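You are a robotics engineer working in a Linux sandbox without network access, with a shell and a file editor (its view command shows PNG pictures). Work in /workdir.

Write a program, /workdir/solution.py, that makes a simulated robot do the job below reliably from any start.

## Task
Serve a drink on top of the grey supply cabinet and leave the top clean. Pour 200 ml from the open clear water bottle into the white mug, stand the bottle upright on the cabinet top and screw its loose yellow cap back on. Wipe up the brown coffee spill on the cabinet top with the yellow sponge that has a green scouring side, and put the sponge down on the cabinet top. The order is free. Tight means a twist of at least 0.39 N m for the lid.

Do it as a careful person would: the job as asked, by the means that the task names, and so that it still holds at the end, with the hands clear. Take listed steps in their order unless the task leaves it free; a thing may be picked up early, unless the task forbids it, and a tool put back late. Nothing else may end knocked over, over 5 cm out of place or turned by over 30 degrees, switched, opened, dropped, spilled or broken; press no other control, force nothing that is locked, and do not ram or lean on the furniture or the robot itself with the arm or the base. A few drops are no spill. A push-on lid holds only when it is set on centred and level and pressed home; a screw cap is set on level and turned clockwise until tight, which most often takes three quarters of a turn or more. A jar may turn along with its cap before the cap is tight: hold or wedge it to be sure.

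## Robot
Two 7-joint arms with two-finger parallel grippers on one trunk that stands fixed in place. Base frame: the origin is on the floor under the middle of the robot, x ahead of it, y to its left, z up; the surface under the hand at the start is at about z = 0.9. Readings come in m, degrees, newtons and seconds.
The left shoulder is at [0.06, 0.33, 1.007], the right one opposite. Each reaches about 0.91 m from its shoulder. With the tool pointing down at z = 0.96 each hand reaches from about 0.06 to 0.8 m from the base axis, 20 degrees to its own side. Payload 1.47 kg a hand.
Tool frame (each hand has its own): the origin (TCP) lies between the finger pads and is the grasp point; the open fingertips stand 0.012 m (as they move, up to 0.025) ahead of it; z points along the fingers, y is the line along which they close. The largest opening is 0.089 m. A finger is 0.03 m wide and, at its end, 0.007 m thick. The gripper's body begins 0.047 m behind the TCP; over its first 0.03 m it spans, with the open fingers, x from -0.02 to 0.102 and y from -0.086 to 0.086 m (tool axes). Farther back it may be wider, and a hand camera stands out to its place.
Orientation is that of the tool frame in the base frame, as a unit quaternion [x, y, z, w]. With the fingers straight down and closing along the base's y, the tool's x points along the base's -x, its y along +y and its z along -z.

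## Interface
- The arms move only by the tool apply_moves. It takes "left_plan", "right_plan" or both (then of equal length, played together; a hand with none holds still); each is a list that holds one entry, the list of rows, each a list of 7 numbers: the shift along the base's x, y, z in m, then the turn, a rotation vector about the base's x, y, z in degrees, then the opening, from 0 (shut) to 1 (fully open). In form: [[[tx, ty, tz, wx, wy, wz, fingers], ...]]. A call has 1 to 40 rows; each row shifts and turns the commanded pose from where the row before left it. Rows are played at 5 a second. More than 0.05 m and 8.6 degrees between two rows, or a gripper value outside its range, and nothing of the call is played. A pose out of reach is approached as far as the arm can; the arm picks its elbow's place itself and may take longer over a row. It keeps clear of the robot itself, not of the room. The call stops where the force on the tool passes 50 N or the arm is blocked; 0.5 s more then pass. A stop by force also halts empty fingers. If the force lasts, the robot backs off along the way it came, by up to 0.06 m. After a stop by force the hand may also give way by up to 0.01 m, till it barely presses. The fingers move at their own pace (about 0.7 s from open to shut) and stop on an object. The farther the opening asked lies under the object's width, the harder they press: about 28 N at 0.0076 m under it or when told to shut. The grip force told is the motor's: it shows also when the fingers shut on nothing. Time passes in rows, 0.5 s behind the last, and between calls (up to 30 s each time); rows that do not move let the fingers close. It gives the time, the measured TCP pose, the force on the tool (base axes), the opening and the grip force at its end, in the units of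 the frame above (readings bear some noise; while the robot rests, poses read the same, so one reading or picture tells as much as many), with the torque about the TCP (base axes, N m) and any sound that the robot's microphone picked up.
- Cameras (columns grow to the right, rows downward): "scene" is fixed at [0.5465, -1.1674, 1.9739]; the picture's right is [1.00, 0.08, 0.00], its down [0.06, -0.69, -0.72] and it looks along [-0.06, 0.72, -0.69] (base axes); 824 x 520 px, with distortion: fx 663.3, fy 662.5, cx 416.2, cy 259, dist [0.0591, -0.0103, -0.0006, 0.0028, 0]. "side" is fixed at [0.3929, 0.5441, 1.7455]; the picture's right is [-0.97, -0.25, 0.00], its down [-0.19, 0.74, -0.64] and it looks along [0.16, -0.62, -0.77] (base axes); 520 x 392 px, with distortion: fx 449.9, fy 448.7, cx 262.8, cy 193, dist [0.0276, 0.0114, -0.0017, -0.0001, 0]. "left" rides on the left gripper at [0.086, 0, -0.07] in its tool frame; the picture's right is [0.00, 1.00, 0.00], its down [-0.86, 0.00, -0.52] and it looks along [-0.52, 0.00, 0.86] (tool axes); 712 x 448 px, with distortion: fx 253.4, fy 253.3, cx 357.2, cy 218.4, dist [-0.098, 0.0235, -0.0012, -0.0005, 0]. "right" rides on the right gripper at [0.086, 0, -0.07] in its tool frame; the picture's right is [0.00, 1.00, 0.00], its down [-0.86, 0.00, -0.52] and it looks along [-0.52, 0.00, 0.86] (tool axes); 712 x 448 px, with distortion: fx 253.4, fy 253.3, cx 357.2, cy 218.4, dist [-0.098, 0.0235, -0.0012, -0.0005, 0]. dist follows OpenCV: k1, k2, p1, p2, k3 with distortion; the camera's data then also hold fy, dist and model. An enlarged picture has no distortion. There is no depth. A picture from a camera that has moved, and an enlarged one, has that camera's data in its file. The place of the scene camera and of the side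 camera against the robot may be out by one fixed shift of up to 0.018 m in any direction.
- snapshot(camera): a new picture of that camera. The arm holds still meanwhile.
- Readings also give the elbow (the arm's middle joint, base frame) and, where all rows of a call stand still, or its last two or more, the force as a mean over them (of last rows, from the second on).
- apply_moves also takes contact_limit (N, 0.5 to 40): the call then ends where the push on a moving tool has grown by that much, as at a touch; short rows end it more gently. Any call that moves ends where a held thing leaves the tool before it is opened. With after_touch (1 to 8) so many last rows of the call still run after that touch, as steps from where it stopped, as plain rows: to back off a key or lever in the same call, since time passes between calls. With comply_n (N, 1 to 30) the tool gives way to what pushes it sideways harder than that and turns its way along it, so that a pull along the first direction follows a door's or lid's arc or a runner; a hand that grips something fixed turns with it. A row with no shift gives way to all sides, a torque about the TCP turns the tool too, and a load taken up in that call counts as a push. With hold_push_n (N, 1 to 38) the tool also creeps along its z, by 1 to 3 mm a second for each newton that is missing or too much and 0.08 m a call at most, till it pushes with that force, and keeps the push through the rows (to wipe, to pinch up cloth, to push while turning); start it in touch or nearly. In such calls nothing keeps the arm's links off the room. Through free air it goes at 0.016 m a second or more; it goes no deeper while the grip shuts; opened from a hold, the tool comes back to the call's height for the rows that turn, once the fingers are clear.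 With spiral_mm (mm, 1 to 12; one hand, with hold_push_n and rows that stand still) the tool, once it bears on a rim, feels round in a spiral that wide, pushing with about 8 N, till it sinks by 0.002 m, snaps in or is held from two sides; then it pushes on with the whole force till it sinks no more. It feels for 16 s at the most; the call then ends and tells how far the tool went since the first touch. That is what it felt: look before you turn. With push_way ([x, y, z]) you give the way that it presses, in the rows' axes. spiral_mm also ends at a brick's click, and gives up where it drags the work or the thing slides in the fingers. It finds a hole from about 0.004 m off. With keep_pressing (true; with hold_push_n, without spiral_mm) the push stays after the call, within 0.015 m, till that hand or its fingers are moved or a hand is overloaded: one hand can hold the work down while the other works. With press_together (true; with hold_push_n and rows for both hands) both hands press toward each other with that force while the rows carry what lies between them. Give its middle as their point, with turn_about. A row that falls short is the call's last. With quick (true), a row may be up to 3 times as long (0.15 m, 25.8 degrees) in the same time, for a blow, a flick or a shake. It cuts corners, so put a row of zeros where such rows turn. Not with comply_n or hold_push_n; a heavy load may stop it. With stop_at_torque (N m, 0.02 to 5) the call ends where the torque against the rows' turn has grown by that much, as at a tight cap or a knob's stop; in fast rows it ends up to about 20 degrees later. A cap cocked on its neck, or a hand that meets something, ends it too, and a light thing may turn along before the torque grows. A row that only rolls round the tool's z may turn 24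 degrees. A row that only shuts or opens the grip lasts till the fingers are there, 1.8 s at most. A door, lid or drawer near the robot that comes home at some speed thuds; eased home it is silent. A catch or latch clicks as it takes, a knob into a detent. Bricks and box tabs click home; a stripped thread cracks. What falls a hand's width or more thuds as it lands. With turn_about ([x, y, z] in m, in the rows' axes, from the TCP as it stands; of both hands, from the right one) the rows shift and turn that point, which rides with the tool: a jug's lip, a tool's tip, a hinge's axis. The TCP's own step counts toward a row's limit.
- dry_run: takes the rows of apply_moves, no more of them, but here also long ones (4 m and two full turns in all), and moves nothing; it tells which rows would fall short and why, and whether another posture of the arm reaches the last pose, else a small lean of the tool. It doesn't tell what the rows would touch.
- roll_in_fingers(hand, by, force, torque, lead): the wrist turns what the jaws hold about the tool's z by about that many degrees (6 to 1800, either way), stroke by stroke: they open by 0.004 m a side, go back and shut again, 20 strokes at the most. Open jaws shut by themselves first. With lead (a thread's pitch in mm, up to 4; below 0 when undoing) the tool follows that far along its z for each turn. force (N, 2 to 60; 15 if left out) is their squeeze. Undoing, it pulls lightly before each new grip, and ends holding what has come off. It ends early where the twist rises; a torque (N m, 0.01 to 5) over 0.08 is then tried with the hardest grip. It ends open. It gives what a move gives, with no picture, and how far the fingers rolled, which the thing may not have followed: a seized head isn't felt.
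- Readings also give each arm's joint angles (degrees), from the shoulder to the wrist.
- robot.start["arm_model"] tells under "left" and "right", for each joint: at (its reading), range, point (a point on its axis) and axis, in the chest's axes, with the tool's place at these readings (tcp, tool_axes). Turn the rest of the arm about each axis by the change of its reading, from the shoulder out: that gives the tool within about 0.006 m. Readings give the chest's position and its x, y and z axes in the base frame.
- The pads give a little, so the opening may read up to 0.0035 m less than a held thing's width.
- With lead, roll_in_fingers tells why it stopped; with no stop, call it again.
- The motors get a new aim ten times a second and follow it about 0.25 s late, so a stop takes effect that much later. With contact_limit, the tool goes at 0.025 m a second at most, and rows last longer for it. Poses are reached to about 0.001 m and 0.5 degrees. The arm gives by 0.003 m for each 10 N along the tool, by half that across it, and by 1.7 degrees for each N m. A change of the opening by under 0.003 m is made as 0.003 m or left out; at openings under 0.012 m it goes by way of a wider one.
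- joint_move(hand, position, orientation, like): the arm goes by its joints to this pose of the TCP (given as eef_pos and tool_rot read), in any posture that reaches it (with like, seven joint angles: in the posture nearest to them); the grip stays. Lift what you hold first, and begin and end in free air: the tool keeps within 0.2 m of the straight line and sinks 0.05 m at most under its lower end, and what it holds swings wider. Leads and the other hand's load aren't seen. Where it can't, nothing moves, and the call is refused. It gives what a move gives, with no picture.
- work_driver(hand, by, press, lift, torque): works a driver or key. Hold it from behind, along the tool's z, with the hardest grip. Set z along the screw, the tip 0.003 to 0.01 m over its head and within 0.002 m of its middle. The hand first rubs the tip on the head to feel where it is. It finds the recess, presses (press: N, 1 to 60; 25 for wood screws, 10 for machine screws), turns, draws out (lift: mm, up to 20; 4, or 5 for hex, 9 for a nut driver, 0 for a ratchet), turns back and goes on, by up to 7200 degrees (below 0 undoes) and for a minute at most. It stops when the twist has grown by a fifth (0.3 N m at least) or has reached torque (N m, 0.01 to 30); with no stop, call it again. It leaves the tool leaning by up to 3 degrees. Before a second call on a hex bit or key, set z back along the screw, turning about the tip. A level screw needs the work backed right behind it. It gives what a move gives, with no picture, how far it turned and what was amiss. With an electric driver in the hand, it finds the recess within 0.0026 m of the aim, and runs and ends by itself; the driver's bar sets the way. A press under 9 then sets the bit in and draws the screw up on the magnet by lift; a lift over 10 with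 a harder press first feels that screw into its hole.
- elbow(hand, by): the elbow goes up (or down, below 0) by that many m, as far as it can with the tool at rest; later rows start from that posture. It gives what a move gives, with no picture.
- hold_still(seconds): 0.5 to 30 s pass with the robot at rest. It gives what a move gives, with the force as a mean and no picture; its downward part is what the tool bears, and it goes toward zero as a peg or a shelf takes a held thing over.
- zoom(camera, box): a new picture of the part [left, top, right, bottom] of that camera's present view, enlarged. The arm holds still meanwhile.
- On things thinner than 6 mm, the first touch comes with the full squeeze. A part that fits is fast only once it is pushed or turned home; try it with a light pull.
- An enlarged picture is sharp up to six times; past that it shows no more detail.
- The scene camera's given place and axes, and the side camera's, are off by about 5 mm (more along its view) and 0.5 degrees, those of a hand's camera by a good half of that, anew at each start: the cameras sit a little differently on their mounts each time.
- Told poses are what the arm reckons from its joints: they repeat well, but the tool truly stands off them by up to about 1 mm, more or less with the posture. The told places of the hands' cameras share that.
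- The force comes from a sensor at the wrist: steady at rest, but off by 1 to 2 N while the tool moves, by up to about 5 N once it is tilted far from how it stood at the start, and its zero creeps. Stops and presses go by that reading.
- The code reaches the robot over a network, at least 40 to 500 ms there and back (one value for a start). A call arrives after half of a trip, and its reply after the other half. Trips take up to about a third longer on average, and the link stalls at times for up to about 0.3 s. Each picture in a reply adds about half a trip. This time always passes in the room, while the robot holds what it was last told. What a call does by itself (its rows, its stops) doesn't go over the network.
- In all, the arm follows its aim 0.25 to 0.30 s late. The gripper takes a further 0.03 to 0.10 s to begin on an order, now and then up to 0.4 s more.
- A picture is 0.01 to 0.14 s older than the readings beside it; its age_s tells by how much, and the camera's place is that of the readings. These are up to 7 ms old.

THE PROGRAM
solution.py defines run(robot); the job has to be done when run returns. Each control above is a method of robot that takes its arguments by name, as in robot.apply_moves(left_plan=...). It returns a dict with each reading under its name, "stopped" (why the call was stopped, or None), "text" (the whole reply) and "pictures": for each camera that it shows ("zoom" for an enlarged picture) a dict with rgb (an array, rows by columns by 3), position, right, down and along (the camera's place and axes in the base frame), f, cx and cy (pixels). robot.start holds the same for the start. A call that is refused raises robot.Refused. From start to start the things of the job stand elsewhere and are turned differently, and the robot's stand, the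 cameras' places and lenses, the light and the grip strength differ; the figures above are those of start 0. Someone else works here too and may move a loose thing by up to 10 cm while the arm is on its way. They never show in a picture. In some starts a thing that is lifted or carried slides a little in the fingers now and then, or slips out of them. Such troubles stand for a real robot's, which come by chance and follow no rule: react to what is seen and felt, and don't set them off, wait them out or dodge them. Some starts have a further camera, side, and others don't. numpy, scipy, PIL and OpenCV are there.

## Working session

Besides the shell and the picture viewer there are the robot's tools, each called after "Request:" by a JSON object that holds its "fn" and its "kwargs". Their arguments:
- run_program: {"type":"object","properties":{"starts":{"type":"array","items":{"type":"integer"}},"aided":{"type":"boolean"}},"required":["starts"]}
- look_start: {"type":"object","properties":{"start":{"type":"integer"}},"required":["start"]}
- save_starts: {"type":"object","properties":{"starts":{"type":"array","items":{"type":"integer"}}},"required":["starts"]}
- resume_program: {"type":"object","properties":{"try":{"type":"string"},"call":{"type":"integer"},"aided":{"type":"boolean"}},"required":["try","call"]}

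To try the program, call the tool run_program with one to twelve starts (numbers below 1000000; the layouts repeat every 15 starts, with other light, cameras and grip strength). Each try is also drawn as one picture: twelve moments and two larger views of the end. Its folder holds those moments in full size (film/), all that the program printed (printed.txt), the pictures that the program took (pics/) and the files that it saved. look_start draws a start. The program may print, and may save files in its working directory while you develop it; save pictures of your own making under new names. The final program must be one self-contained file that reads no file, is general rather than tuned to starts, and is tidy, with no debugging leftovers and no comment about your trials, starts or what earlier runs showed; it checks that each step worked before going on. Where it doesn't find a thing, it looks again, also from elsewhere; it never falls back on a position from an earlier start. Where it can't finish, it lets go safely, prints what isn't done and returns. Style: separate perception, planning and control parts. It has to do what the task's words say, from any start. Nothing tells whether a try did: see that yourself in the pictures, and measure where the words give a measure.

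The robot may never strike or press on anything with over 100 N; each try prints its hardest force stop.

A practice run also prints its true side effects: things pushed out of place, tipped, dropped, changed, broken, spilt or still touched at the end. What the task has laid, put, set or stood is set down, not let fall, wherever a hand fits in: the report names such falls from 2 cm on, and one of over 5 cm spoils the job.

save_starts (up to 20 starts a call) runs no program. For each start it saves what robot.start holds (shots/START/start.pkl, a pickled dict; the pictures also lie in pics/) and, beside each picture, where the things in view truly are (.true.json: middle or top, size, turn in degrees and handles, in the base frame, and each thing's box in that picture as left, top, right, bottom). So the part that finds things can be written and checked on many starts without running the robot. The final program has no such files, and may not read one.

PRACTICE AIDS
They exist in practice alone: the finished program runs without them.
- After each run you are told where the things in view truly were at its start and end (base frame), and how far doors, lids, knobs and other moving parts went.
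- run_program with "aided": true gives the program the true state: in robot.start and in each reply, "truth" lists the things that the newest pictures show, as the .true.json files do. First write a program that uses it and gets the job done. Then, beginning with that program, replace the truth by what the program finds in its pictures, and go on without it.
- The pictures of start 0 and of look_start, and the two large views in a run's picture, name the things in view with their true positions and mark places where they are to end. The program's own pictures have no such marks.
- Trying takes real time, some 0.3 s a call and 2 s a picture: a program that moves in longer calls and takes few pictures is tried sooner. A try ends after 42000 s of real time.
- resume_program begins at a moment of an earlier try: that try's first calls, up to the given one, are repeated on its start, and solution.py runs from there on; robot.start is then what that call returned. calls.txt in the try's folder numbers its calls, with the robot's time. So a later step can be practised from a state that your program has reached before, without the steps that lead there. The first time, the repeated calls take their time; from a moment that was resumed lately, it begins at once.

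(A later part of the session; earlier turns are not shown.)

```bash
cd /workdir/dev; cat src/c_planning.py
```

```text
# ======================================================================================================
# Planning
# ======================================================================================================

CAP_GRIP_HEIGHT = 0.0275
CAP_HOVER = 0.045
LIP_SETBACK = 0.015
GRIP_OPENING = {"sponge": 0.45, "cap": 0.0, "bottle": 0.645}
HELD_WIDTH = {"sponge": 0.046, "cap": 0.0315, "bottle": 0.058}
RELEASE_OPENING = {"sponge": 0.8, "cap": 0.55, "bottle": 1.0}


@dataclass
class Plan:
    """Tool poses to pass through, the first of them in free air, and what was chosen along with them."""
    way: np.ndarray
    choice: dict


def lip_height(tilt):
    """The lowest height over the top for the bottle's lip that keeps the bottle off the mug and the top."""
    tilt = np.radians(tilt)[..., None]
    along = np.linspace(0, BOTTLE_HEIGHT, 72)
    bulge, back = np.maximum(np.interp(along, *BOTTLE_PROFILE), 0.0165) - BOTTLE_MOUTH, along - BOTTLE_HEIGHT
    ahead, up = bulge * np.cos(tilt) + back * np.sin(tilt), back * np.cos(tilt) - bulge * np.sin(tilt)
    margin = 0.012 + 0.025 * np.cos(tilt) ** 2
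    beyond = np.maximum(LIP_SETBACK - ahead - MUG_OUTER - margin, 0)
    return np.max(np.maximum(MUG_HEIGHT + margin - 1.5 * beyond, 0.04) - up, -1)


def pouring_pose(mug, grip, tilt, azimuth, spin, lift):
    """The tool pose that tilts the bottle toward the azimuth with its lip over the mug, short of the middle."""
    lip = mug * (X + Y) - LIP_SETBACK * heading(azimuth) + vectors(0, 0, TOP + lift + lip_height(tilt))
    bottle = shift(lip) @ turn(Z, azimuth) @ turn(Y, tilt) @ shift([-BOTTLE_MOUTH, 0, -BOTTLE_HEIGHT]) @ turn(Z, spin)
    return bottle @ inverse(grip)


def capping_pose(bottle, azimuth, over_rim):
    return hand_pose(bottle + (BOTTLE_HEIGHT + CAP_GRIP_HEIGHT + over_rim) * Z, azimuth)


class Planner:
    """Proposes ways for the hands that the arms can follow and that keep clear of everything known."""

    TRAVEL_GAP = 0.025

    def __init__(self, scene, hands):
        self.scene, self.hands = scene, hands
        self.random = np.random.default_rng(0)
        self.variety = 0.0  # raised after a trouble, so that a step is not begun again in just the same way

    def gaps(self, name, spheres, skip=()):
        """The least room around each set of spheres. Besides things, "top" and "arm" may be skipped."""
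        points = spheres[..., :3]
        room = np.minimum(self.scene.distance(points, skip), self.scene.room_distance(points))
        if "top" not in skip:
            room = np.minimum(room, points[..., 2] - TOP)
        if "arm" not in skip:
            others = self.hands[OTHER[name]].spheres()
            for group in (others[others[:, 3] < 0.025], others[others[:, 3] >= 0.025]):
                distance, index = cKDTree(group[:, :3]).query(points, distance_upper_bound=0.16)
                room = np.minimum(room, distance - np.r_[group[:, 3], 0][index])
        return (room - spheres[..., 3]).min(-1)

    def tool_gaps(self, name, poses, skip=(), **changes):
        """The least room around the hand and its load at these poses, with another width or load if given."""
        spheres = replace(self.hands[name], **changes).tool_spheres()
        flat = poses.reshape(-1, 4, 4)
        parts = [self.gaps(name, placed(flat[first:first + 2000], spheres), skip) for first in range(0, len(flat), 2000)]
        return np.concatenate(parts).reshape(poses.shape[:-2])

    def arm_gaps(self, name, ways, angles=None, skip=()):
        """The least room around the arm along each way, -1 where it cannot follow."""
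        hand = self.hands[name]
        angles = hand.arm.reach(hand.pose, hand.angles, ways[:, 0]) if angles is None else angles
        postures, follows = hand.arm.follow(ways, angles)
        gaps = self.gaps(name, hand.arm.spheres(postures.reshape(-1, 7)), skip).reshape(ways.shape[:2])
        return np.where(follows[:, None], gaps, -1)

    def ranked(self, name, ways, gaps, costs, enough, steps=3, skip=(), **choices):
        """The workable ones of these ways as plans: first those with enough room and a low cost."""
        def merit(index):
            return np.minimum(gaps[index] / enough, 1) - costs[index]

        gaps, costs = np.array(gaps), costs + self.random.uniform(0, self.variety, len(costs))
        order = np.flatnonzero((gaps > 0.001) & np.isfinite(costs))
        order = order[np.argsort(-merit(order))]
        for first in range(0, min(len(order), 1600), 200):
            batch = order[first:first + 200]
            dense = chain(list(np.swapaxes(ways[batch], 0, 1)), steps)
            gaps[batch] = np.minimum(gaps[batch], self.arm_gaps(name, dense, skip=skip).min(1))
            batch = batch[gaps[batch] > 0.001]
            batch = batch[np.argsort(-merit(batch))]
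            for index in np.r_[batch[:2], batch[3:len(batch):max(len(batch) // 5, 1)]]:
                yield Plan(ways[index], {key: values[index] for key, values in choices.items()})

    def route(self, name, goal):
        """Tool poses that lead from where the hand is to the goal, or None."""
        hand = self.hands[name]
        ends = self.tool_gaps(name, np.array([hand.pose, goal]))
        for count in (0, 40, 120):
            corners = [hand.pose[None], *self.detours(hand, goal, count), goal[None]]
            ways = chain(corners, 10 if count else 24)
            wanted = np.minimum(ends[0] + 0.05 * length(origin(ways) - origin(hand.pose)),
                                ends[1] + 0.05 * length(origin(ways) - origin(goal)))
            wanted = np.minimum(wanted - 0.003, self.TRAVEL_GAP * (0.5 if count > 100 else 1))
            clear = np.flatnonzero(np.all(self.tool_gaps(name, ways) >= wanted, 1))
            if len(clear):
                clear = clear[self.arm_gaps(name, ways[clear], hand.angles).min(1) > 0.004]
            if len(clear):
                effort = length(np.diff(origin(ways), axis=1)) + 0.002 * length(rotation_between(ways[:, :-1], ways[:, 1:]))
                best = clear[np.argmin(effort.sum(1)[clear])]
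                return [poses[best] for poses in corners[1:-1]] + [goal]
        return None

    def detours(self, hand, goal, count):
        """Two sets of random poses, above the start and above the goal, for ways that the straight one won't do."""
        if not count:
            return []
        uniform = functools.partial(self.random.uniform, size=count)
        height = uniform(min(hand.pose[2, 3], goal[2, 3]), TOP + 0.45)
        whole_turn = self.random.choice([0, 0, 0, 360, -360], count)
        stages = []
        for end, share in ((hand.pose, uniform(0, 0.4)), (goal, uniform(0.6, 1))):
            poses = turn(Z, whole_turn * share) @ between(hand.pose, goal, share)
            inward = (hand.arm.shoulder - origin(end)) * uniform(0, 0.25)[:, None]
            aside = vectors(uniform(-0.1, 0.05), uniform(-0.12, 0.12), 0)
            poses[:, :3, 3] = origin(end) + (inward + aside) * np.minimum(uniform(0, 1.5), 1)[:, None]
            poses[:, 0, 3] = np.maximum(poses[:, 0, 3], min(end[0, 3], 0.27))
            poses[:, 2, 3] = np.maximum(height + uniform(-0.04, 0.04), end[2, 3] - 0.1)
            stages.append(poses)
        return stages

    def grasps(self, name, thing):
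        """Ways from a hover to a grasp of the thing."""
        pose = self.scene.things[thing]
        if thing == "sponge":
            azimuth, lean, offset, opening = combinations((0, 180), (0, 15, -15, 30, -30), np.arange(-2, 3) / 100, (1, 0.9, 0.82))
            grasp = pose @ hand_pose(vectors(offset, 0, SPONGE_SIZE[2] + 0.001), azimuth, 90 + lean)
            hover = grasp @ shift(-0.1 * Z)
            costs = np.abs(lean) / 120 + 8 * np.abs(offset) + 0.8 * (1 - opening)
        elif thing == "cap":
            azimuth, opening = combinations(np.arange(0, 360, 15), (0.6, 0.5))
            grasp = hand_pose(origin(pose) + CAP_GRIP_HEIGHT * Z, azimuth)
            hover = raised(grasp, CAP_HOVER + 0.022)
            costs = 2 * (0.6 - opening) + length(rotation_between(self.hands[name].pose, grasp)) / 1000
        else:
            azimuth, pitch, height, slope, opening = combinations(np.arange(-10, 155, 5), (0, 10, 20), (0.114, 0.122),
                                                                  (0, 30, 60), (1, 0.9))
            grasp = hand_pose(origin(pose) + vectors(0, 0, height), azimuth, pitch)
            hover = shift(0.1 * (vectors(0, 0, np.sin(np.radians(slope))) - np.cos(np.radians(slope))[:, None] * heading(azimuth))) @ grasp
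            natural = bearing(origin(pose) - self.hands[name].arm.shoulder) + 40
            costs = np.abs(azimuth - natural) / 400 + pitch / 70 + 6 * (height - 0.114) + slope / 600 + 1.5 * (1 - opening)
        approach, gaps = chain([hover, grasp], 4), np.zeros(len(grasp))
        for value in np.unique(opening):
            gaps[opening == value] = self.tool_gaps(name, approach[opening == value], (thing, "top"), width=value * OPEN).min(1)
        ways = np.stack([hover, grasp, raised(grasp, 0.04)], 1)
        return self.ranked(name, ways, gaps, costs, 0.018, skip=(thing,), opening=opening)

    def placings(self, name, wish):
        """Ways to set the load down and draw back. wish gives the cost of places; infinity rules one out."""
        hand, scene = self.hands[name], self.scene
        reach = {"sponge": 0.056, "bottle": 0.035, "cap": 0.02}[hand.load]
        x, y = combinations(*(np.arange(low + reach + 0.015, high - reach - 0.015, 0.015) for low, high in zip(scene.low, scene.high)))
        places = vectors(x, y, TOP)
        covered = np.r_[scene.cloth, scene.spill, [[9, 9, 9]]]
        free = (cKDTree(covered).query(places)[0] > reach + 0.005) & (scene.distance(places + 0.01 * Z) > reach + 0.005)
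        costs = np.where(free, wish(places), np.inf)
        best = np.argsort(costs)[:np.isfinite(costs).sum()]
        best = np.r_[best[:40], best[40:280:8]]
        if not len(best):
            return iter(())
        yaw = bearing((hand.pose @ hand.grip)[:3, 0])
        best, swing = combinations(best, np.arange(-75, 76, 15))
        down = standing(x[best], y[best], yaw + swing) @ inverse(hand.grip)
        hover, away = raised(down, 0.04), down @ shift(-0.09 * Z)
        gaps = np.minimum(self.tool_gaps(name, chain([hover, down], 1), ("top",)).min(1),
                          self.tool_gaps(name, chain([down, away], 2), ("top",), load=None,
                                         width=RELEASE_OPENING[hand.load] * OPEN).min(1))
        return self.ranked(name, np.stack([hover, down, away], 1), gaps, costs[best] + np.abs(swing) / 500, 0.03)

    def capping_costs(self, places):
        """How ill these places suit the bottle while the left hand screws the cap on and the right one holds it."""
        span = length((places - self.hands["left"].arm.shoulder)[..., :2])
        stretch = length((places - self.hands["right"].arm.shoulder)[..., :2])
        ring = circle(0.115, 12) + (BOTTLE_HEIGHT + 0.09) * Z
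        around = (self.scene.distance(places[..., None, :] + ring, ("bottle",)).min(-1) > 0.04) & (self.scene.room_distance(places) > 0.13)
        crowding = ramp(self.scene.distance(places + 0.01 * Z, ("bottle",)), 0.1, 0.04)
        if "cap" in self.scene.things:
            crowding = crowding + 2 * ramp(length(places - origin(self.scene.things["cap"])), 0.14, 0.08)
        return np.where(around & (span < 0.555) & (stretch > 0.36), crowding + ramp(span, 0.48, 0.68) + ramp(stretch, 0.5, 0.2), np.inf)

    def wipes(self, name, patch):
        """Ways round the four corners between which the held sponge covers the patch, stroking along two sides."""
        yaw, crosswise, short = combinations(np.arange(0, 360, 15), (0, 1), (0, 0.008, 0.016))
        along, across = heading(yaw + 90 - 90 * crosswise), heading(yaw + 90 * crosswise)
        middle = patch.mean(0)
        lengthwise, sideways = (patch - middle) @ along.T, (patch - middle) @ across.T
        first, last = lengthwise.min(0) + short, lengthwise.max(0) - short
        spare = np.maximum(0.03 - (last - first), 0) / 2
        inset = np.minimum(np.where(crosswise, SPONGE_SIZE[1], SPONGE_SIZE[0]) / 2 - 0.013 + short / 2, np.ptp(sideways, axis=0) / 2)
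        lanes = sideways.min(0) + inset, sideways.max(0) - inset
        corners = [middle + end[:, None] * along + lane[:, None] * across for end, lane in
                   ((first - spare, lanes[0]), (last + spare, lanes[0]), (last + spare, lanes[1]), (first - spare, lanes[1]))]
        poses = [standing(corner[:, 0], corner[:, 1], yaw) @ inverse(self.hands[name].grip) for corner in corners]
        poses = [raised(poses[0], 0.04)] + poses
        gaps = self.tool_gaps(name, chain(poses + poses[1:2], 3), ("top",)).min(1)
        costs = 12 * short + 0.2 * crosswise + length(rotation_between(self.hands[name].pose, poses[0])) / 900
        return self.ranked(name, np.stack(poses, 1), gaps, costs, 0.018)

    def pours(self, name, last_tilt):
        """Ways that tilt the held bottle over the mug, from upright to the last tilt."""
        hand, mug = self.hands[name], origin(self.scene.things["mug"])
        azimuth, spin, lift = combinations(np.arange(-30, 180, 10), (0, 25, -25, 50, -50), (0, 0.01, 0.02))
        tilts = np.linspace(0, last_tilt, 12)
        ways = pouring_pose(mug, hand.grip, tilts, azimuth[:, None], spin[:, None], lift[:, None])
        others = self.tool_gaps(name, ways, ("mug", "arm")).min(1)
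        gaps = np.minimum(others, 3 * self.tool_gaps(name, ways, ("arm",)).min(1))
        costs = np.abs(azimuth + spin - bearing(mug - hand.arm.shoulder) - 35) / 300 + np.abs(spin) / 150 + 15 * lift
        return self.ranked(name, ways, gaps, costs, 0.025, 1, ("arm",), azimuth=azimuth, spin=spin, lift=lift)

    def watches(self, name, busy):
        """Poses from which this hand's camera sees the mug's far inner wall past the spheres of the busy arm."""
        hand, mug = self.hands[name], origin(self.scene.things["mug"])
        azimuth, elevation, distance = combinations(np.arange(60, 241, 15), (44, 50, 58, 66), (0.22, 0.28, 0.34, 0.4, 0.47))
        target = mug + (MUG_HEIGHT - 0.02) * Z
        eyes = target + distance[:, None] * (np.cos(np.radians(elevation))[:, None] * heading(azimuth)
                                             + vectors(0, 0, np.sin(np.radians(elevation))))
        poses = hand_pose(eyes, azimuth, 180 - elevation - CAMERA_TILT) @ shift(-CAMERA_PLACE)
        wall = MUG_INNER * heading(azimuth[:, None] + np.linspace(130, 230, 9)) + mug + 0.058 * Z
        marks = np.concatenate([wall, np.broadcast_to(circle(MUG_INNER, 12) + mug + MUG_HEIGHT * Z, (len(eyes), 12, 3))], 1)
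        sights = eyes[:, None] - marks
        offsets = busy[-1][:, :3] - marks[:, :, None]
        ahead = np.clip(np.sum(offsets * sights[:, :, None], -1) / length(sights)[..., None] ** 2, 0, 1)
        blocked = np.any(length(offsets - ahead[..., None] * sights[:, :, None]) < busy[-1][:, 3] + 0.003, -1)
        blocked |= self.scene.hides(eyes[:, None], marks, ("mug",))
        hidden = np.maximum(blocked[:, :9].mean(1), blocked[:, 9:].mean(1))
        tool, others = placed(poses, hand.tool_spheres()), np.concatenate(busy)
        apart = (cKDTree(others[:, :3]).query(tool[..., :3])[0] - tool[..., 3]).min(1) - others[:, 3].max()
        gaps = np.minimum(self.tool_gaps(name, poses), apart)
        costs = np.where(hidden < 0.5, 1.5 * hidden + distance + np.abs(elevation - 56) / 100, np.inf)
        return self.ranked(name, poses[:, None], gaps - 0.015, costs, 0.03)

    def swept(self, name, way):
        """The spheres of an arm, from where it stands, at each pose of a way."""
        hand = self.hands[name]
        postures = hand.arm.follow(way[None], hand.angles)[0][0]
        return [replace(hand, pose=pose, angles=angles).spheres() for pose, angles in zip(way, postures)]
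```

```bash
cd /workdir/dev; cat src/d_control.py
```

```text
# ======================================================================================================
# Control
# ======================================================================================================

class Body:
    """The robot's calls, and the state of its hands as the last reply told it."""

    def __init__(self, robot):
        self.robot = robot
        chest = np.array(robot.start["chest position"])
        self.hands = {name: Hand(Arm(robot.start["arm_model"][name], chest)) for name in HANDS}
        self.openings = dict.fromkeys(HANDS, 1.0)
        self.gains = {name: white_balance(robot.start["pictures"][name]["rgb"]) for name in HANDS}
        self.lenses = {name: View(robot.start["pictures"][name], 1.0, np.zeros((0, 4))) for name in HANDS}
        self.time = 0.0
        self.read(robot.start)

    def read(self, reply):
        for name, hand in self.hands.items():
            if f"{name}_eef_pos" in reply:
                hand.pose = shift(reply[f"{name}_eef_pos"])
                hand.pose[:3, :3] = Rotation.from_quat(reply[f"{name}_tool_rot"]).as_matrix()
                hand.angles = np.radians(reply[f"{name}_joint angles"])
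                hand.width, hand.squeeze = min(reply[f"{name}_gripper_width"], OPEN), reply[f"{name}_gripper_force"]
        self.time = reply.get("t", self.time)
        return reply

    def call(self, control, **arguments):
        try:
            return self.read(getattr(self.robot, control)(**arguments))
        except self.robot.Refused as refusal:
            raise Trouble(f"{control} was refused: {refusal}") from refusal

    def rows(self, name, poses, step, swing):
        rows = []
        for start, goal in zip([self.hands[name].pose, *poses], poses):
            change = np.r_[origin(goal) - origin(start), rotation_between(start, goal)]
            count = max(1, int(np.ceil(max(length(change[:3]) / step, length(change[3:]) / swing))))
            rows += [[*(change / count).tolist(), float(self.openings[name])]] * count
        return rows

    def play(self, name, rows, **options):
        """Plays rows and returns why they were stopped, or None."""
        hand = self.hands[name]
        for first in range(0, len(rows), 40):
            stopped = self.call("apply_moves", **{f"{name}_plan": [rows[first:first + 40]]}, **options)["stopped"]
            if hand.load and not self.holds(name, hand.load):
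                raise Trouble(f"the {hand.load} slipped out of the {name} hand")
            if stopped:
                return stopped
        return None

    def move(self, name, *poses, step=0.04, swing=8.0, **options):
        """Moves through the poses, by at most this step and swing a row, and makes sure of the arrival."""
        stopped = self.play(name, self.rows(name, poses, step, swing), **options)
        pose = self.hands[name].pose
        if stopped or length(origin(pose) - origin(poses[-1])) > 0.008 or length(rotation_between(pose, poses[-1])) > 4:
            raise Trouble(f"the {name} hand did not arrive: {stopped or 'it is out of reach'}")

    def lower(self, name, pose, past, force):
        """Goes down to the pose, or that far past it, until it touches. Returns its height over the pose then."""
        stopped = self.play(name, self.rows(name, [raised(pose, -past)], 0.003, 2.0), contact_limit=force)
        return self.hands[name].pose[2, 3] - pose[2, 3] if stopped else -np.inf

    def set_opening(self, name, opening):
        if opening != self.openings[name]:
            self.openings[name] = opening
            self.play(name, [[0.0] * 6 + [float(opening)]] * 2)

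    def grip(self, name, thing):
        """Closes the fingers. On the soft bottle a first, light squeeze tells how far they may go."""
        self.set_opening(name, GRIP_OPENING[thing])
        if thing == "bottle" and self.holds(name, thing):
            farther = np.clip((BOTTLE_SQUEEZE - self.hands[name].squeeze) / SQUEEZE_PER_METRE, 0.0032, 0.006)
            self.set_opening(name, GRIP_OPENING[thing] - farther / OPEN)
        return self.holds(name, thing)

    def holds(self, name, thing):
        hand = self.hands[name]
        return hand.squeeze > 2 and abs(hand.width - HELD_WIDTH[thing]) < 0.25 * HELD_WIDTH[thing]

    def can_pass(self, name, poses):
        rows = self.rows(name, poses, 0.1, 20.0)
        rows = rows if len(rows) <= 40 else self.rows(name, poses, 1.0, 180.0)
        return "every row is in reach" in self.call("dry_run", **{f"{name}_plan": [rows]})["text"]

    def weigh(self, name):
        """The grams that pull down on the tool at rest."""
        return -self.call("hold_still", seconds=1.5)[f"{name}_mean force"][2] / 0.00981

    def roll(self, name, angle):
        """Turns the cap between the fingers by up to that angle. Returns how far, and the twist that ended it."""
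        torque = 1.45 * CAP_TORQUE
        reply = self.call("roll_in_fingers", hand=name, by=angle, force=20, torque=torque if angle > 0 else 2 * torque,
                          lead=float(np.sign(angle)) * CAP_PITCH_MM)
        self.openings[name] = 0.0 if self.holds(name, "cap") else self.hands[name].width / OPEN
        stopped = reply["stopped"] or ""
        slipping = re.search(r"about ([\d.]+) N m", stopped)
        return reply["fingers rolled"], torque if "torque asked for" in stopped else float(slipping[1]) if slipping else 0.0

    def wait(self, seconds):
        self.call("hold_still", seconds=seconds)

    def view(self, name, picture):
        return View(picture, self.gains[name], np.concatenate([hand.spheres() for hand in self.hands.values()]))

    def look(self, name):
        return self.view(name, self.call("snapshot", camera=name)["pictures"][name])

    def zoom(self, name, point, size):
        """An enlarged view of a region of that size around the point."""
        lens = self.lenses[name]
        camera = self.hands[name].pose @ shift(CAMERA_PLACE) @ turn(Y, -CAMERA_TILT) @ turn(Z, 90)
        local = transform(inverse(camera), point + size / 2 * np.r_[np.eye(3), -np.eye(3)])
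        pixels = lens.distort(np.clip(local[:, :2] / np.maximum(local[:, 2:], 0.01), -lens.span, lens.span))
        low, high = np.clip(pixels.min(0), 0, lens.size - 24), np.clip(pixels.max(0), 24, lens.size)
        box = [int(value) for value in (*low, *np.maximum(high, low + 24))]
        return self.view(name, self.call("zoom", camera=name, box=box)["pictures"]["zoom"])


class Handling:
    """Looking, travelling, picking up and setting down: the skills that the steps of the job share."""

    SIDES = {"left": 1, "right": -1}

    def __init__(self, robot):
        self.body = Body(robot)
        self.hands = self.body.hands
        self.scene = self.planner = self.grid = None
        self.bias = dict.fromkeys(HANDS, np.zeros(3))
        self.false_alarms = []
        self.marks = {}
        self.tare = 0.0

    # Looking

    def lookout(self, name):
        return hand_pose([0.35, 0.18 * self.SIDES[name], TOP + 0.38], 180)

    def parking(self, name):
        return hand_pose([0.3, 0.34 * self.SIDES[name], TOP + 0.38], 180)

    def begin(self):
        """Brings the hands to their lookouts, high over everything, and maps the cabinet top from there."""
        for name in HANDS:
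            self.body.move(name, self.lookout(name))
        views = [self.body.look(name) for name in HANDS]
        self.scene = Scene(*find_cabinet(views))
        self.planner = Planner(self.scene, self.hands)
        self.grid = Grid(self.scene.low - 0.01, self.scene.high + 0.01)
        self.survey(FINDERS, views)

    def find_all(self, views):
        loads = [hand.load for hand in self.hands.values()]
        found = {thing: finder(views, self.grid) for thing, finder in FINDERS.items() if thing not in loads}
        return {thing: pose for thing, pose in found.items() if pose is not None}

    def survey(self, wanted=(), views=None):
        """Finds the things anew, from more and more places until all that are wanted or known have shown."""
        free = [name for name in HANDS if not self.hands[name].load]
        if views is None:
            for name in free:
                self.travel(name, self.lookout(name))
            views = [self.body.look(name) for name in HANDS]
        wanted = set(wanted) | self.scene.things.keys()
        found = self.find_all(views)
        middle = np.clip((self.scene.low[1] + self.scene.high[1]) / 2 + 0.12, -0.1, 0.1)
        for name, x, y, pitch in (("right", 0.43, middle - 0.08, 105), ("left", 0.43, middle + 0.1, 105),
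                                  ("right", 0.32, middle - 0.26, 90), ("left", 0.32, middle + 0.36, 90)):
            if name in free and not wanted <= found.keys():
                if OTHER[name] in free:
                    self.travel(OTHER[name], self.parking(OTHER[name]))
                self.travel(name, hand_pose([x, y, TOP + 0.36], 180, pitch))
                views.append(self.body.look(name))
                found = self.find_all(views)
        self.scene.things.update(found)
        self.scene.cloth = find_patch(views, self.grid, "blue", 2e-3)
        self.scene.spill = find_patch(views, self.grid, "brown", 5e-5)
        return found

    def require(self, *things):
        missing = set(things) - self.survey(things).keys()
        if missing:
            raise Trouble("could not find the " + " or the ".join(sorted(missing)))

    def make_sure_nothing_moved(self):
        """Looks from where the hands are. A thing that shows elsewhere than known calls for a new survey."""
        views = [self.body.look(name) for name in HANDS]
        for thing, pose in self.find_all(views).items():
            known = self.scene.things.get(thing, pose)
            doubted = any(name == thing and length(place - origin(pose)) < 0.02 for name, place in self.false_alarms)
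            if length(origin(pose) - origin(known)) > (0.06 if thing == "sprayer" else 0.018) and not doubted:
                self.false_alarms.append((thing, origin(pose)))
                raise Trouble(f"the {thing} is not where it was")
        return views

    def sight_from_above(self, name, thing, known, slack=0.025):
        """The foot of the cap or the bottle under this hand, corrected for how its camera sits; or None."""
        view = self.body.zoom(name, origin(known) + BANDS[thing][1] * Z, 0.075)
        foot = measure_from_above(view, thing, known, slack, 1.0 if thing in self.scene.things else BOTTLE_SQUASH)
        return None if foot is None else foot - self.hands[name].pose[:3, :3] @ self.bias[name]

    def zoom_on_ring(self, name, bottle):
        return self.body.zoom(name, transform(bottle, BANDS["bottle"][1] * Z[None])[0], 0.07)

    def sight_from_side(self, name, slack=0.03):
        """The foot of the bottle that stands before the open fingers or between them, or None."""
        known = self.scene.things["bottle"]
        view = self.zoom_on_ring(name, known)
        foot = measure_from_side(view, known, slack)
        return None if foot is None else reconcile(origin(known), foot, view.place)

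    def read_level(self, name, least, most):
        """The millilitres in the mug before this hand's camera, or None if no water line shows within the bounds."""
        mug = self.scene.things["mug"]
        view = self.body.zoom(name, origin(mug) + MUG_HEIGHT * Z, 0.12)
        foot = measure_mug(view, mug)
        sight = origin(mug) + MUG_HEIGHT * Z - view.place
        if foot is None or length(foot - origin(mug) - sight * (foot[2] - TOP) / sight[2]) > 0.018:
            raise Trouble("the mug is not where it was")
        return measure_serving(view, foot, least, most)

    # Moving

    def pace(self, name):
        return {"step": 0.025, "swing": 5.0} if self.hands[name].load == "bottle" else {}

    def start_on(self, name, plans, purpose):
        """Travels to the start of the first of these plans that the arm can carry out, and returns that plan."""
        for plan in itertools.islice(plans, 14):
            width = self.hands[name].width
            self.hands[name].width = plan.choice.get("opening", width / OPEN) * OPEN
            route = self.planner.route(name, plan.way[0])
            self.hands[name].width = width
            if route and self.body.can_pass(name, route + list(plan.way[1:])):
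                self.body.openings[name] = plan.choice.get("opening", self.body.openings[name])
                for pose in route:
                    self.body.move(name, pose, **self.pace(name))
                return plan
        raise Trouble(f"the {name} hand has no way to {purpose}")

    def travel(self, name, goal):
        pose = self.hands[name].pose
        if length(origin(pose) - origin(goal)) > 0.004 or length(rotation_between(pose, goal)) > 2:
            self.start_on(name, [Plan(goal[None], {})] * 3, "where it should go")

    def park(self, name):
        self.travel(name, self.parking(name))

    # Picking up and setting down

    def grasp(self, name, thing):
        """Closes the hand on a thing, after a last look at it from close by."""
        hand = self.hands[name]
        plan = self.start_on(name, self.planner.grasps(name, thing), f"the {thing}")
        views = self.make_sure_nothing_moved()
        known = self.scene.things[thing]
        seen = self.refine(name, thing, views[HANDS.index(name)])
        self.scene.things[thing] = seen
        hover, goal = (seen @ inverse(known) @ pose for pose in plan.way[:2])
        self.body.move(name, hover)
        self.body.move(name, goal, step=0.01, contact_limit=8)
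        if thing == "bottle":
            foot = self.sight_from_side(name, 0.022)
            if foot is None or length(foot - origin(seen)) > 0.006:
                self.body.move(name, hover, step=0.02)
                raise Trouble("the bottle is not between the fingers")
            seen = standing(*foot[:2], bearing(goal[:3, 0] + goal[:3, 2]))
            self.tare = self.body.weigh(name)
        if not self.body.grip(name, thing):
            self.body.set_opening(name, plan.choice["opening"])
            self.body.move(name, hover, step=0.02)
            raise Trouble(f"the {name} hand did not get hold of the {thing}")
        grip = inverse(hand.pose) @ seen
        grip[1, 3] = 0.0
        hand.load, hand.grip = thing, grip
        del self.scene.things[thing]
        self.marks[name] = grip, self.load_mark(name, grip)

    def refine(self, name, thing, view):
        """The pose of the thing as the hovering hand sees it."""
        known = self.scene.things[thing]
        if thing == "sponge":
            seen = find_sponge([view], Grid(origin(known) - 0.09, origin(known) + 0.09, 0.001))
            seen = seen if seen is None or seen[:3, 0] @ known[:3, 0] > 0 else seen @ turn(Z, 180)
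        else:
            foot = self.sight_from_above(name, thing, known) if thing == "cap" else self.sight_from_side(name)
            seen = None if foot is None else standing(*foot[:2])
        if seen is None or length(origin(seen) - origin(known)) > 0.025 or seen[:3, 0] @ known[:3, 0] < 0.97:
            raise Trouble(f"the {thing} is not under the {name} hand")
        return seen

    def load_mark(self, name, grip):
        """How the hand's camera sees the load against this grip, its own errors included; or None."""
        hand = self.hands[name]
        if hand.load == "bottle":
            return measure_held_bottle(self.body.look(name), hand.pose, grip)
        pose = hand.pose @ grip
        return measure_held_cap(self.body.zoom(name, origin(pose), 0.07), pose) if hand.load == "cap" else None

    def follow_slip(self, name):
        """Corrects the grip by how the load has slid since it was taken. Returns how far at the pads, and its turn."""
        hand, (first, mark) = self.hands[name], self.marks[name]
        if mark is None:
            return 0.0, 0.0
        now = self.load_mark(name, first)
        if now is not None:
            grip = slid(first, *(now - mark)) if hand.load == "bottle" else shift((now - mark) * X) @ first
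        elif hand.load == "bottle":
            grip = slid(first, BOTTLE_BLIND_LEAN + np.degrees(np.arcsin(first[2, 2])), 0.0)
        else:
            return np.inf, 0.0
        spheres = SPHERES[hand.load]
        if length(placed(grip, spheres) - placed(hand.grip, spheres)).max() > (0.002 if hand.load == "bottle" else 0.0005):
            hand.grip = grip
        return length(origin(hand.grip @ inverse(first))), length(rotation_between(first, hand.grip))

    def pick_up(self, name, thing):
        """Lifts a thing off the top. Returns its grams, if it is the bottle."""
        self.grasp(name, thing)
        self.body.move(name, raised(self.hands[name].pose, 0.04), step=0.01)
        grams = self.body.weigh(name) - self.tare if thing == "bottle" else None
        if grams is not None and grams < 2 * BOTTLE_GRAMS:
            self.let_go(name)
            raise Trouble("the bottle slid back onto the top")
        return grams

    def set_down(self, name, wish):
        """Stands the load on a free place of the top, lets go and draws back."""
        hand = self.hands[name]
        thing = hand.load
        for _ in range(5):
            self.follow_slip(name)
            grip = hand.grip
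            plan = self.start_on(name, self.planner.placings(name, wish), f"a place for the {thing}")
            try:
                self.make_sure_nothing_moved()
            except Trouble:
                self.survey()
                continue
            self.follow_slip(name)
            if hand.grip is not grip:
                continue
            self.body.move(name, raised(plan.way[1], 0.025), step=0.01)
            touched = np.isfinite(self.body.lower(name, plan.way[1], 0.012, 3.5))
            self.follow_slip(name)
            if touched and length(rotation_between(grip, hand.grip)) < 3:
                return self.let_go(name)
            self.body.move(name, plan.way[0], step=0.01)
        raise Trouble(f"the {thing} did not come to stand on the top")

    def let_go(self, name):
        hand = self.hands[name]
        pose, thing = hand.pose @ hand.grip, hand.load
        self.scene.things[thing] = standing(*origin(pose)[:2], bearing(pose[:3, 0]) * (thing == "sponge"))
        hand.load = None
        self.body.set_opening(name, RELEASE_OPENING[thing])
        self.body.move(name, hand.pose @ shift(-0.09 * Z), step=0.015)

    def relocate(self, name, thing, wish):
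        self.park(OTHER[name])
        self.pick_up(name, thing)
        self.set_down(name, wish)


class Pouring:
    """One hand tilts the bottle over the mug, while the other hand's camera reads the level."""

    def __init__(self, handling, water, name, watcher):
        self.handling, self.body, self.water = handling, handling.body, water
        self.name, self.watcher = name, watcher
        self.tilt, self.last_tilt = 0.0, water.tilt_for(3, SERVING - water.served + 50)
        self.grip, self.plan = handling.hands[name].grip, None

    def carry_out(self):
        handling, planner, water = self.handling, self.handling.planner, self.water
        self.plan = handling.start_on(self.name, planner.pours(self.name, self.last_tilt), "the mug")
        watches = planner.watches(self.watcher, planner.swept(self.name, self.plan.way[:-1]))
        handling.start_on(self.watcher, watches, "a view into the mug")
        handling.make_sure_nothing_moved()
        self.follow_slip()
        try:
            self.tilt_to(max(water.tilt_for(0, -50) - 5, 45), 4.0)
            for _ in range(3):
                water.served = handling.read_level(self.watcher, water.served - 60, water.served + 40) or water.served
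                if water.served > SERVING - SERVING_SLACK / 2:
                    break
                self.follow_slip()
                self.tilt_to(max(water.tilt_for(0, -25), 50), 1.5)
                self.stream()
                self.tilt_to(max(water.tilt_for(0, -50) - 5, 45), 4.0)
                self.body.wait(8)
        finally:
            if self.body.holds(self.name, "bottle"):
                self.tilt_to(0.0, 4.0)

    def stream(self):
        """Keeps up a steady stream that thins as the mug fills, and returns when what is under way will do."""
        water, clock, least = self.water, self.body.time, self.water.served - 10
        for _ in range(40):
            missing = SERVING - water.served
            if missing < 0.5 + 1.8 * water.flow(self.tilt):
                break
            flow, before = np.clip(missing / 6, 2.0, 10.0), self.tilt
            self.tilt_to(min(water.tilt_for(flow, 2 * flow), self.tilt + 3, self.last_tilt), 0.6)
            water.run(np.r_[np.linspace(before, self.tilt, 6), [self.tilt] * 3], self.body.time - clock)
            clock = self.body.time
            level = self.handling.read_level(self.watcher, least, water.served + 50)
            if level is not None:
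                water.correct(level - SWELL)
                least = level - 15
            self.follow_slip()

    def tilt_to(self, goal, swing):
        tilts = np.linspace(self.tilt, goal, int(abs(goal - self.tilt) / swing) + 2)[1:]
        mug, self.tilt = origin(self.handling.scene.things["mug"]), goal
        self.body.move(self.name, *pouring_pose(mug, self.grip, tilts, **self.plan.choice), step=0.03)

    def follow_slip(self):
        slide, pivot = self.handling.follow_slip(self.name)
        if slide > 0.012 or pivot > 10:
            raise Trouble("the bottle has slid too far in the fingers")
        self.grip = self.handling.hands[self.name].grip
```

```bash
cd /workdir/dev; cat src/e_job.py; cat trace.py
```

```text
# ======================================================================================================
# The job
# ======================================================================================================

class Job(Handling):
    """The three steps. Each can be begun again after a trouble, and checks its own result."""

    ATTEMPTS = 8

    def __init__(self, robot):
        super().__init__(robot)
        self.water = Water()
        self.wiped = None
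        self.cap_on, self.turned = False, 0.0

    def carry_out(self):
        """Does the steps, and returns what is left undone."""
        self.begin()
        undone = []
        for step, purpose in ((self.wipe_up, "wiping up the spill"), (self.serve, "pouring 200 ml"),
                              (self.close_bottle, "screwing the cap on")):
            for attempt in range(self.ATTEMPTS):
                self.planner.variety = 0.1 * min(attempt, 3)
                try:
                    step()
                    break
                except Trouble as trouble:
                    print(f"Trouble in {purpose}: {trouble}.")
                    self.free_hands()
            else:
                undone.append(purpose)
        for name in HANDS:
            self.park(name)
        return undone

    def free_hands(self):
        """Sets down whatever is held and opens the fingers."""
        def standing_already(name):
            hand = self.hands[name]
            return bool(hand.load) and ((hand.pose @ hand.grip)[2, 3] < TOP + 0.004 or not self.body.holds(name, hand.load))

        for name in sorted(HANDS, key=lambda name: (not standing_already(name), bool(self.hands[name].load))):
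            hand = self.hands[name]
            try:
                if standing_already(name):
                    self.let_go(name)
                elif hand.load:
                    foot = origin(hand.pose @ hand.grip)
                    self.set_down(name, lambda places: 3 * length((places - foot)[:, :2]))
                self.park(name)
                self.body.set_opening(name, 1.0)
            except Trouble as trouble:
                print(f"Trouble in freeing the {name} hand: {trouble}.")

    # Wiping

    def wipe_up(self):
        self.require("sponge")
        if self.wiped is None:
            if not len(self.scene.spill):
                raise Trouble("could not find the spill")
            self.wiped = self.scene.spill
        patch = self.wiped
        for _ in range(3):
            self.clear_around(patch)
            self.park("right")
            place = origin(self.scene.things["sponge"])
            self.pick_up("left", "sponge")
            self.scrub("left", patch)
            self.scene.spill = self.wiped
            self.set_down("left", lambda places: 4 * length(places - place))
            patch = self.remaining_film()
            if not len(patch):
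                self.scene.spill = patch
                return
        raise Trouble("the top is still stained")

    def clear_around(self, patch):
        """Moves the bottle and the cap aside if they stand where the wiping hand has to be."""
        nearness = cKDTree(patch)
        for name, thing, room in (("right", "bottle", 0.095), ("right", "cap", 0.05)):
            place = origin(self.scene.things[thing]) if thing in self.scene.things else None
            if place is not None and nearness.query(place)[0] < room:
                self.relocate(name, thing, lambda places: 2 * length(places - place)
                              + 2 * ramp(nearness.query(places)[0], room + 0.04, room))

    def scrub(self, name, patch):
        plan = self.start_on(name, self.planner.wipes(name, patch), "the spill")
        self.make_sure_nothing_moved()
        start = plan.way[1]
        self.body.move(name, raised(start, 0.02), step=0.01)
        if not np.isfinite(self.body.lower(name, start, 0.012, 3)):
            raise Trouble("the sponge did not touch the top")
        sunk = self.hands[name].pose[2, 3] - start[2, 3]
        corners = [raised(plan.way[index], sunk) for index in (2, 1, 2, 3, 4, 3, 4, 1) * 2]
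        rows = self.body.rows(name, corners, 0.012, 2.0)
        stopped = self.body.play(name, rows, hold_push_n=6, push_way=[0, 0, -1])
        self.body.move(name, raised(self.hands[name].pose, 0.045), step=0.015)
        if stopped:
            raise Trouble(f"the wiping was stopped: {stopped}")

    def remaining_film(self):
        middle, views = self.wiped.mean(0), []
        for name, aside in (("left", 0.02), ("right", -0.04), ("left", 0.12)):
            self.park(OTHER[name])
            self.travel(name, hand_pose([middle[0], middle[1] + aside, TOP + 0.33], 180))
            views.append(self.body.zoom(name, middle, 0.2))
            film = find_film(views, self.scene, self.wiped)
            if film is not None:
                return film
        raise Trouble("could not see the wiped place")

    # Pouring

    def serve(self):
        if self.water.served < SERVING - SERVING_SLACK:
            self.require("bottle", "mug")
            self.park("left")
            self.water.kept = self.pick_up("right", "bottle") - BOTTLE_GRAMS
            Pouring(self, self.water, "right", "left").carry_out()
            self.park("left")
            self.set_down("right", self.planner.capping_costs)
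        self.check_serving("left")

    def check_serving(self, name):
        self.require("mug")
        self.park(OTHER[name])
        views = self.planner.watches(name, [self.hands[OTHER[name]].spheres()])
        for _ in range(3):
            self.start_on(name, views, "a view into the mug")
            level = self.read_level(name, 40, 300)
            if level is not None:
                self.water.served = level
                break
        if level is None or level < SERVING - SERVING_SLACK:
            raise Trouble("the water in the mug does not show" if level is None else f"the mug holds only {level:.0f} ml")

    # Capping

    def close_bottle(self):
        self.require("bottle", *(() if self.cap_on else ("cap",)))
        self.cap_on = "cap" not in self.scene.things
        if not np.isfinite(self.planner.capping_costs(origin(self.scene.things["bottle"]))):
            self.relocate("right", "bottle", self.planner.capping_costs)
        self.park("right")
        self.calibrate_over_neck("left")
        if not self.cap_on:
            self.pick_up("left", "cap")
        self.travel("left", self.over_neck("left", origin(self.scene.things["bottle"]), CAP_HOVER))
        self.grasp("right", "bottle")
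        if self.cap_on:
            self.body.set_opening("left", 0.6)
            self.body.move("left", self.rim_pose("left", "right", CAP_SEAT - BOTTLE_HEIGHT), step=0.005, contact_limit=5)
        else:
            self.set_cap_on("left", "right")
        self.screw_tight("left", "right")

    def over_neck(self, name, bottle, over_rim, yaw=-60):
        return capping_pose(bottle, bearing(bottle - self.hands[name].arm.shoulder) + yaw, over_rim)

    def calibrate_over_neck(self, name):
        """Measures the neck from opposite sides: the mean is its place, half the difference the camera's bias."""
        bottle, feet = origin(self.scene.things["bottle"]), []
        self.bias[name] = np.zeros(3)
        for yaws in ((-120,), (-30, 60)):
            for yaw in yaws:
                self.travel(name, self.over_neck(name, bottle, CAP_HOVER, yaw))
            feet.append(self.sight_from_above(name, "bottle", self.scene.things["bottle"]))
            if feet[-1] is None:
                raise Trouble("the bottle is not under the hand")
        bias = self.hands[name].pose[:3, :3].T @ (feet[1] - feet[0]) / 2
        if length(bias) > 0.01:
            raise Trouble("the bottle is not where it was")
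        self.bias[name] = bias
        self.scene.things["bottle"] = standing(*np.mean(feet, 0)[:2])

    def rim_pose(self, name, holder, over_rim):
        """The pose that has the cap that high over the rim of the held bottle, as the capping hand sees it."""
        hand, holding = self.hands[name], self.hands[holder]
        foot = self.sight_from_above(name, "bottle", holding.pose @ holding.grip, 0.012)
        if foot is None:
            raise Trouble("the neck does not show under the hand")
        offset = hand.pose[:3, :3] @ origin(hand.grip) * (X + Y) if hand.load else 0
        return self.over_neck(name, foot - offset, over_rim)

    def set_cap_on(self, name, holder):
        """Lowers the cap until it touches; how low it comes tells whether it has gone over the neck."""
        hand = self.hands[name]
        if self.follow_slip(name)[0] > 0.0025:
            raise Trouble("the cap has slid in the fingers")
        rim = self.rim_pose(name, holder, 0.0)
        self.body.move(name, raised(rim, 0.008), step=0.01)
        self.body.move(name, raised(rim, 0.005), step=0.002)
        height = self.body.lower(name, rim, 0.012, 4)
        if height > -0.004:
            self.body.play(name, [[0.0] * 7] * 5, hold_push_n=6, spiral_mm=5)
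            height = hand.pose[2, 3] - rim[2, 3]
        if not -0.012 < height < -0.004:
            self.body.move(name, raised(rim, CAP_HOVER), step=0.01)
            raise Trouble("the cap did not go over the neck")
        hand.load, self.cap_on, self.turned = None, True, 0.0
        self.body.set_opening(name, 0.45)

    def screw_tight(self, name, holder):
        hand, holding = self.hands[name], self.hands[holder]
        for _ in range(2):
            angle, twist = self.body.roll(name, 720)
            self.turned += angle
            if twist > 1.2 * CAP_TORQUE:
                break
        if twist and self.turned < 100:
            self.body.roll(name, -540)
            if self.body.holds(name, "cap"):
                hand.load, self.cap_on = "cap", False
            self.body.move(name, raised(hand.pose, CAP_HOVER), step=0.005)
            raise Trouble("the cap jammed before it was screwed down")
        self.body.set_opening(name, 0.6)
        self.body.move(name, raised(hand.pose, CAP_HOVER), step=0.01)
        bottle = holding.pose @ holding.grip
        gaps = measure_cap_gap(self.zoom_on_ring(holder, bottle), bottle)
        if twist < CAP_TORQUE or gaps is None or gaps.max() > CAP_SEAT - BANDS["bottle"][2] + 0.001:
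            raise Trouble("the cap is not tight on the neck")
        self.park(name)
        self.let_go(holder)


def run(robot):
    try:
        undone = Job(robot).carry_out()
    except Trouble as trouble:
        undone = [f"the rest of the job ({trouble})"]
    print("Not done: " + ", ".join(undone) + "." if undone else "The job is done.")
import os as _os, time as _time
np.set_printoptions(precision=4, suppress=True, linewidth=200)
_LOG = open("trace.txt", "w")
_T = {"t": 0.0, "truth": {}, "n": 0}
def _log(*a):
    print(f"[{_T['n']} {_T['t']:.0f}s]", *a, file=_LOG); _LOG.flush()
_call = Body.call
def _traced_call(self, control, **k):
    try:
        r = _call(self, control, **k)
    except Trouble as e:
        _log("REFUSED", control, e); raise
    _T["n"] += 1; _T["t"] = r.get("t", _T["t"])
    for t in r.get("truth") or []:
        if t["name"] in ("lid", "mug", "water bottle", "sponge", "spray bottle") and "centre" in t:
            o = _T["truth"].get(t["name"])
            if o is None or length(np.array(o["centre"]) - t["centre"]) > 0.003:
                _T["truth"][t["name"]] = t; _log("TRUTH", t["name"], np.array(t["centre"]), t.get("tilt", ""))
    if control == "dry_run":
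        if "every row" not in r["text"]: _log("   dry_run:", r["text"][:300].replace("\n", " "))
    elif control in ("apply_moves", "roll_in_fingers"):
        n = k.get("hand") or ("left" if "left_plan" in k else "right"); h = self.hands[n]
        _log("    ", n[0], origin(h.pose), np.degrees(h.angles).round().astype(int), f"w{h.width:.4f}/{h.squeeze:.0f}", np.round(r[n + "_force"], 1), r["stopped"] or "", r.get("sound") or "")
    return r
Body.call = _traced_call
def _short(v):
    if isinstance(v, np.ndarray): return str(origin(v)) if v.shape == (4, 4) else (str(v) if v.size < 5 else f"<{len(v)}>")
    if isinstance(v, dict): return "{" + ", ".join(f"{k}:{_short(x)}" for k, x in v.items()) + "}"
    if isinstance(v, Plan): return _short(v.way[min(1, len(v.way) - 1)]) + _short(v.choice)
    if isinstance(v, tuple): return ','.join(map(_short, v))
    if isinstance(v, float): return f"{v:.4f}"
    return str(v) if isinstance(v, (np.integer, str, int, bool, type(None))) else "_"
def _wrap(cls, name):
    f = getattr(cls, name)
    def g(self, *a, **k):
        _log(">", name, *[_short(x) for x in a])
        try:
            r = f(self, *a, **k)
        except Trouble as e:
            _log("!", name, e); raise
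        if r is not None: _log("<", name, _short(r))
        return r
    setattr(cls, name, g)
for _n in ("survey", "make_sure_nothing_moved", "start_on", "grasp", "refine", "follow_slip", "set_down", "let_go", "relocate", "sight_from_above", "sight_from_side", "read_level"): _wrap(Handling, _n)
for _n in ("wipe_up", "scrub", "remaining_film", "serve", "check_serving", "rim_pose", "close_bottle", "calibrate_over_neck", "set_cap_on", "screw_tight", "free_hands"): _wrap(Job, _n)
for _n in ("lower", "roll", "weigh"): _wrap(Body, _n)
_wrap(Pouring, "stream")
_pour = Pouring.carry_out; _tilt = Pouring.tilt_to
def _tilt_to(self, goal, swing):
    if self.tilt == 0: self.w0, self.s0, self.k0, self.t0 = self.body.weigh(self.name), self.water.served, self.water.kept, self.body.time
    _log(f"tilt {self.tilt:.1f}->{goal:.1f} served {self.water.served:.1f} total {self.water.served + self.water.kept:.0f} flow {self.water.flow(self.tilt):.1f}")
    _tilt(self, goal, swing)
    if goal == 0: print(f"pour: level {self.water.served:.0f} weighed {self.s0 + self.w0 - self.body.weigh(self.name):.0f} total {self.k0 + self.s0:.0f}->{self.water.served + self.water.kept:.0f} {self.body.time - self.t0:.0f}s grip {self.handling.hands[self.name].squeeze}")
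Pouring.tilt_to = _tilt_to
_gap = measure_cap_gap
def measure_cap_gap(*a):
    r = _gap(*a); print("gap", None if r is None else (r * 1e3).round(1)); return r
_roll = Body.roll
def _rolled(self, *a):
    r = _roll(self, *a); print("roll", r); return r
Body.roll = _rolled
_check = Job.check_serving
def _checked(self, *a):
    _check(self, *a); print(f"checked {self.water.served:.0f}")
Job.check_serving = _checked
_print = print
def print(*a, **k):
    if "file" not in k: _log("PRINT", *a)
    _print(*a, **k)
```

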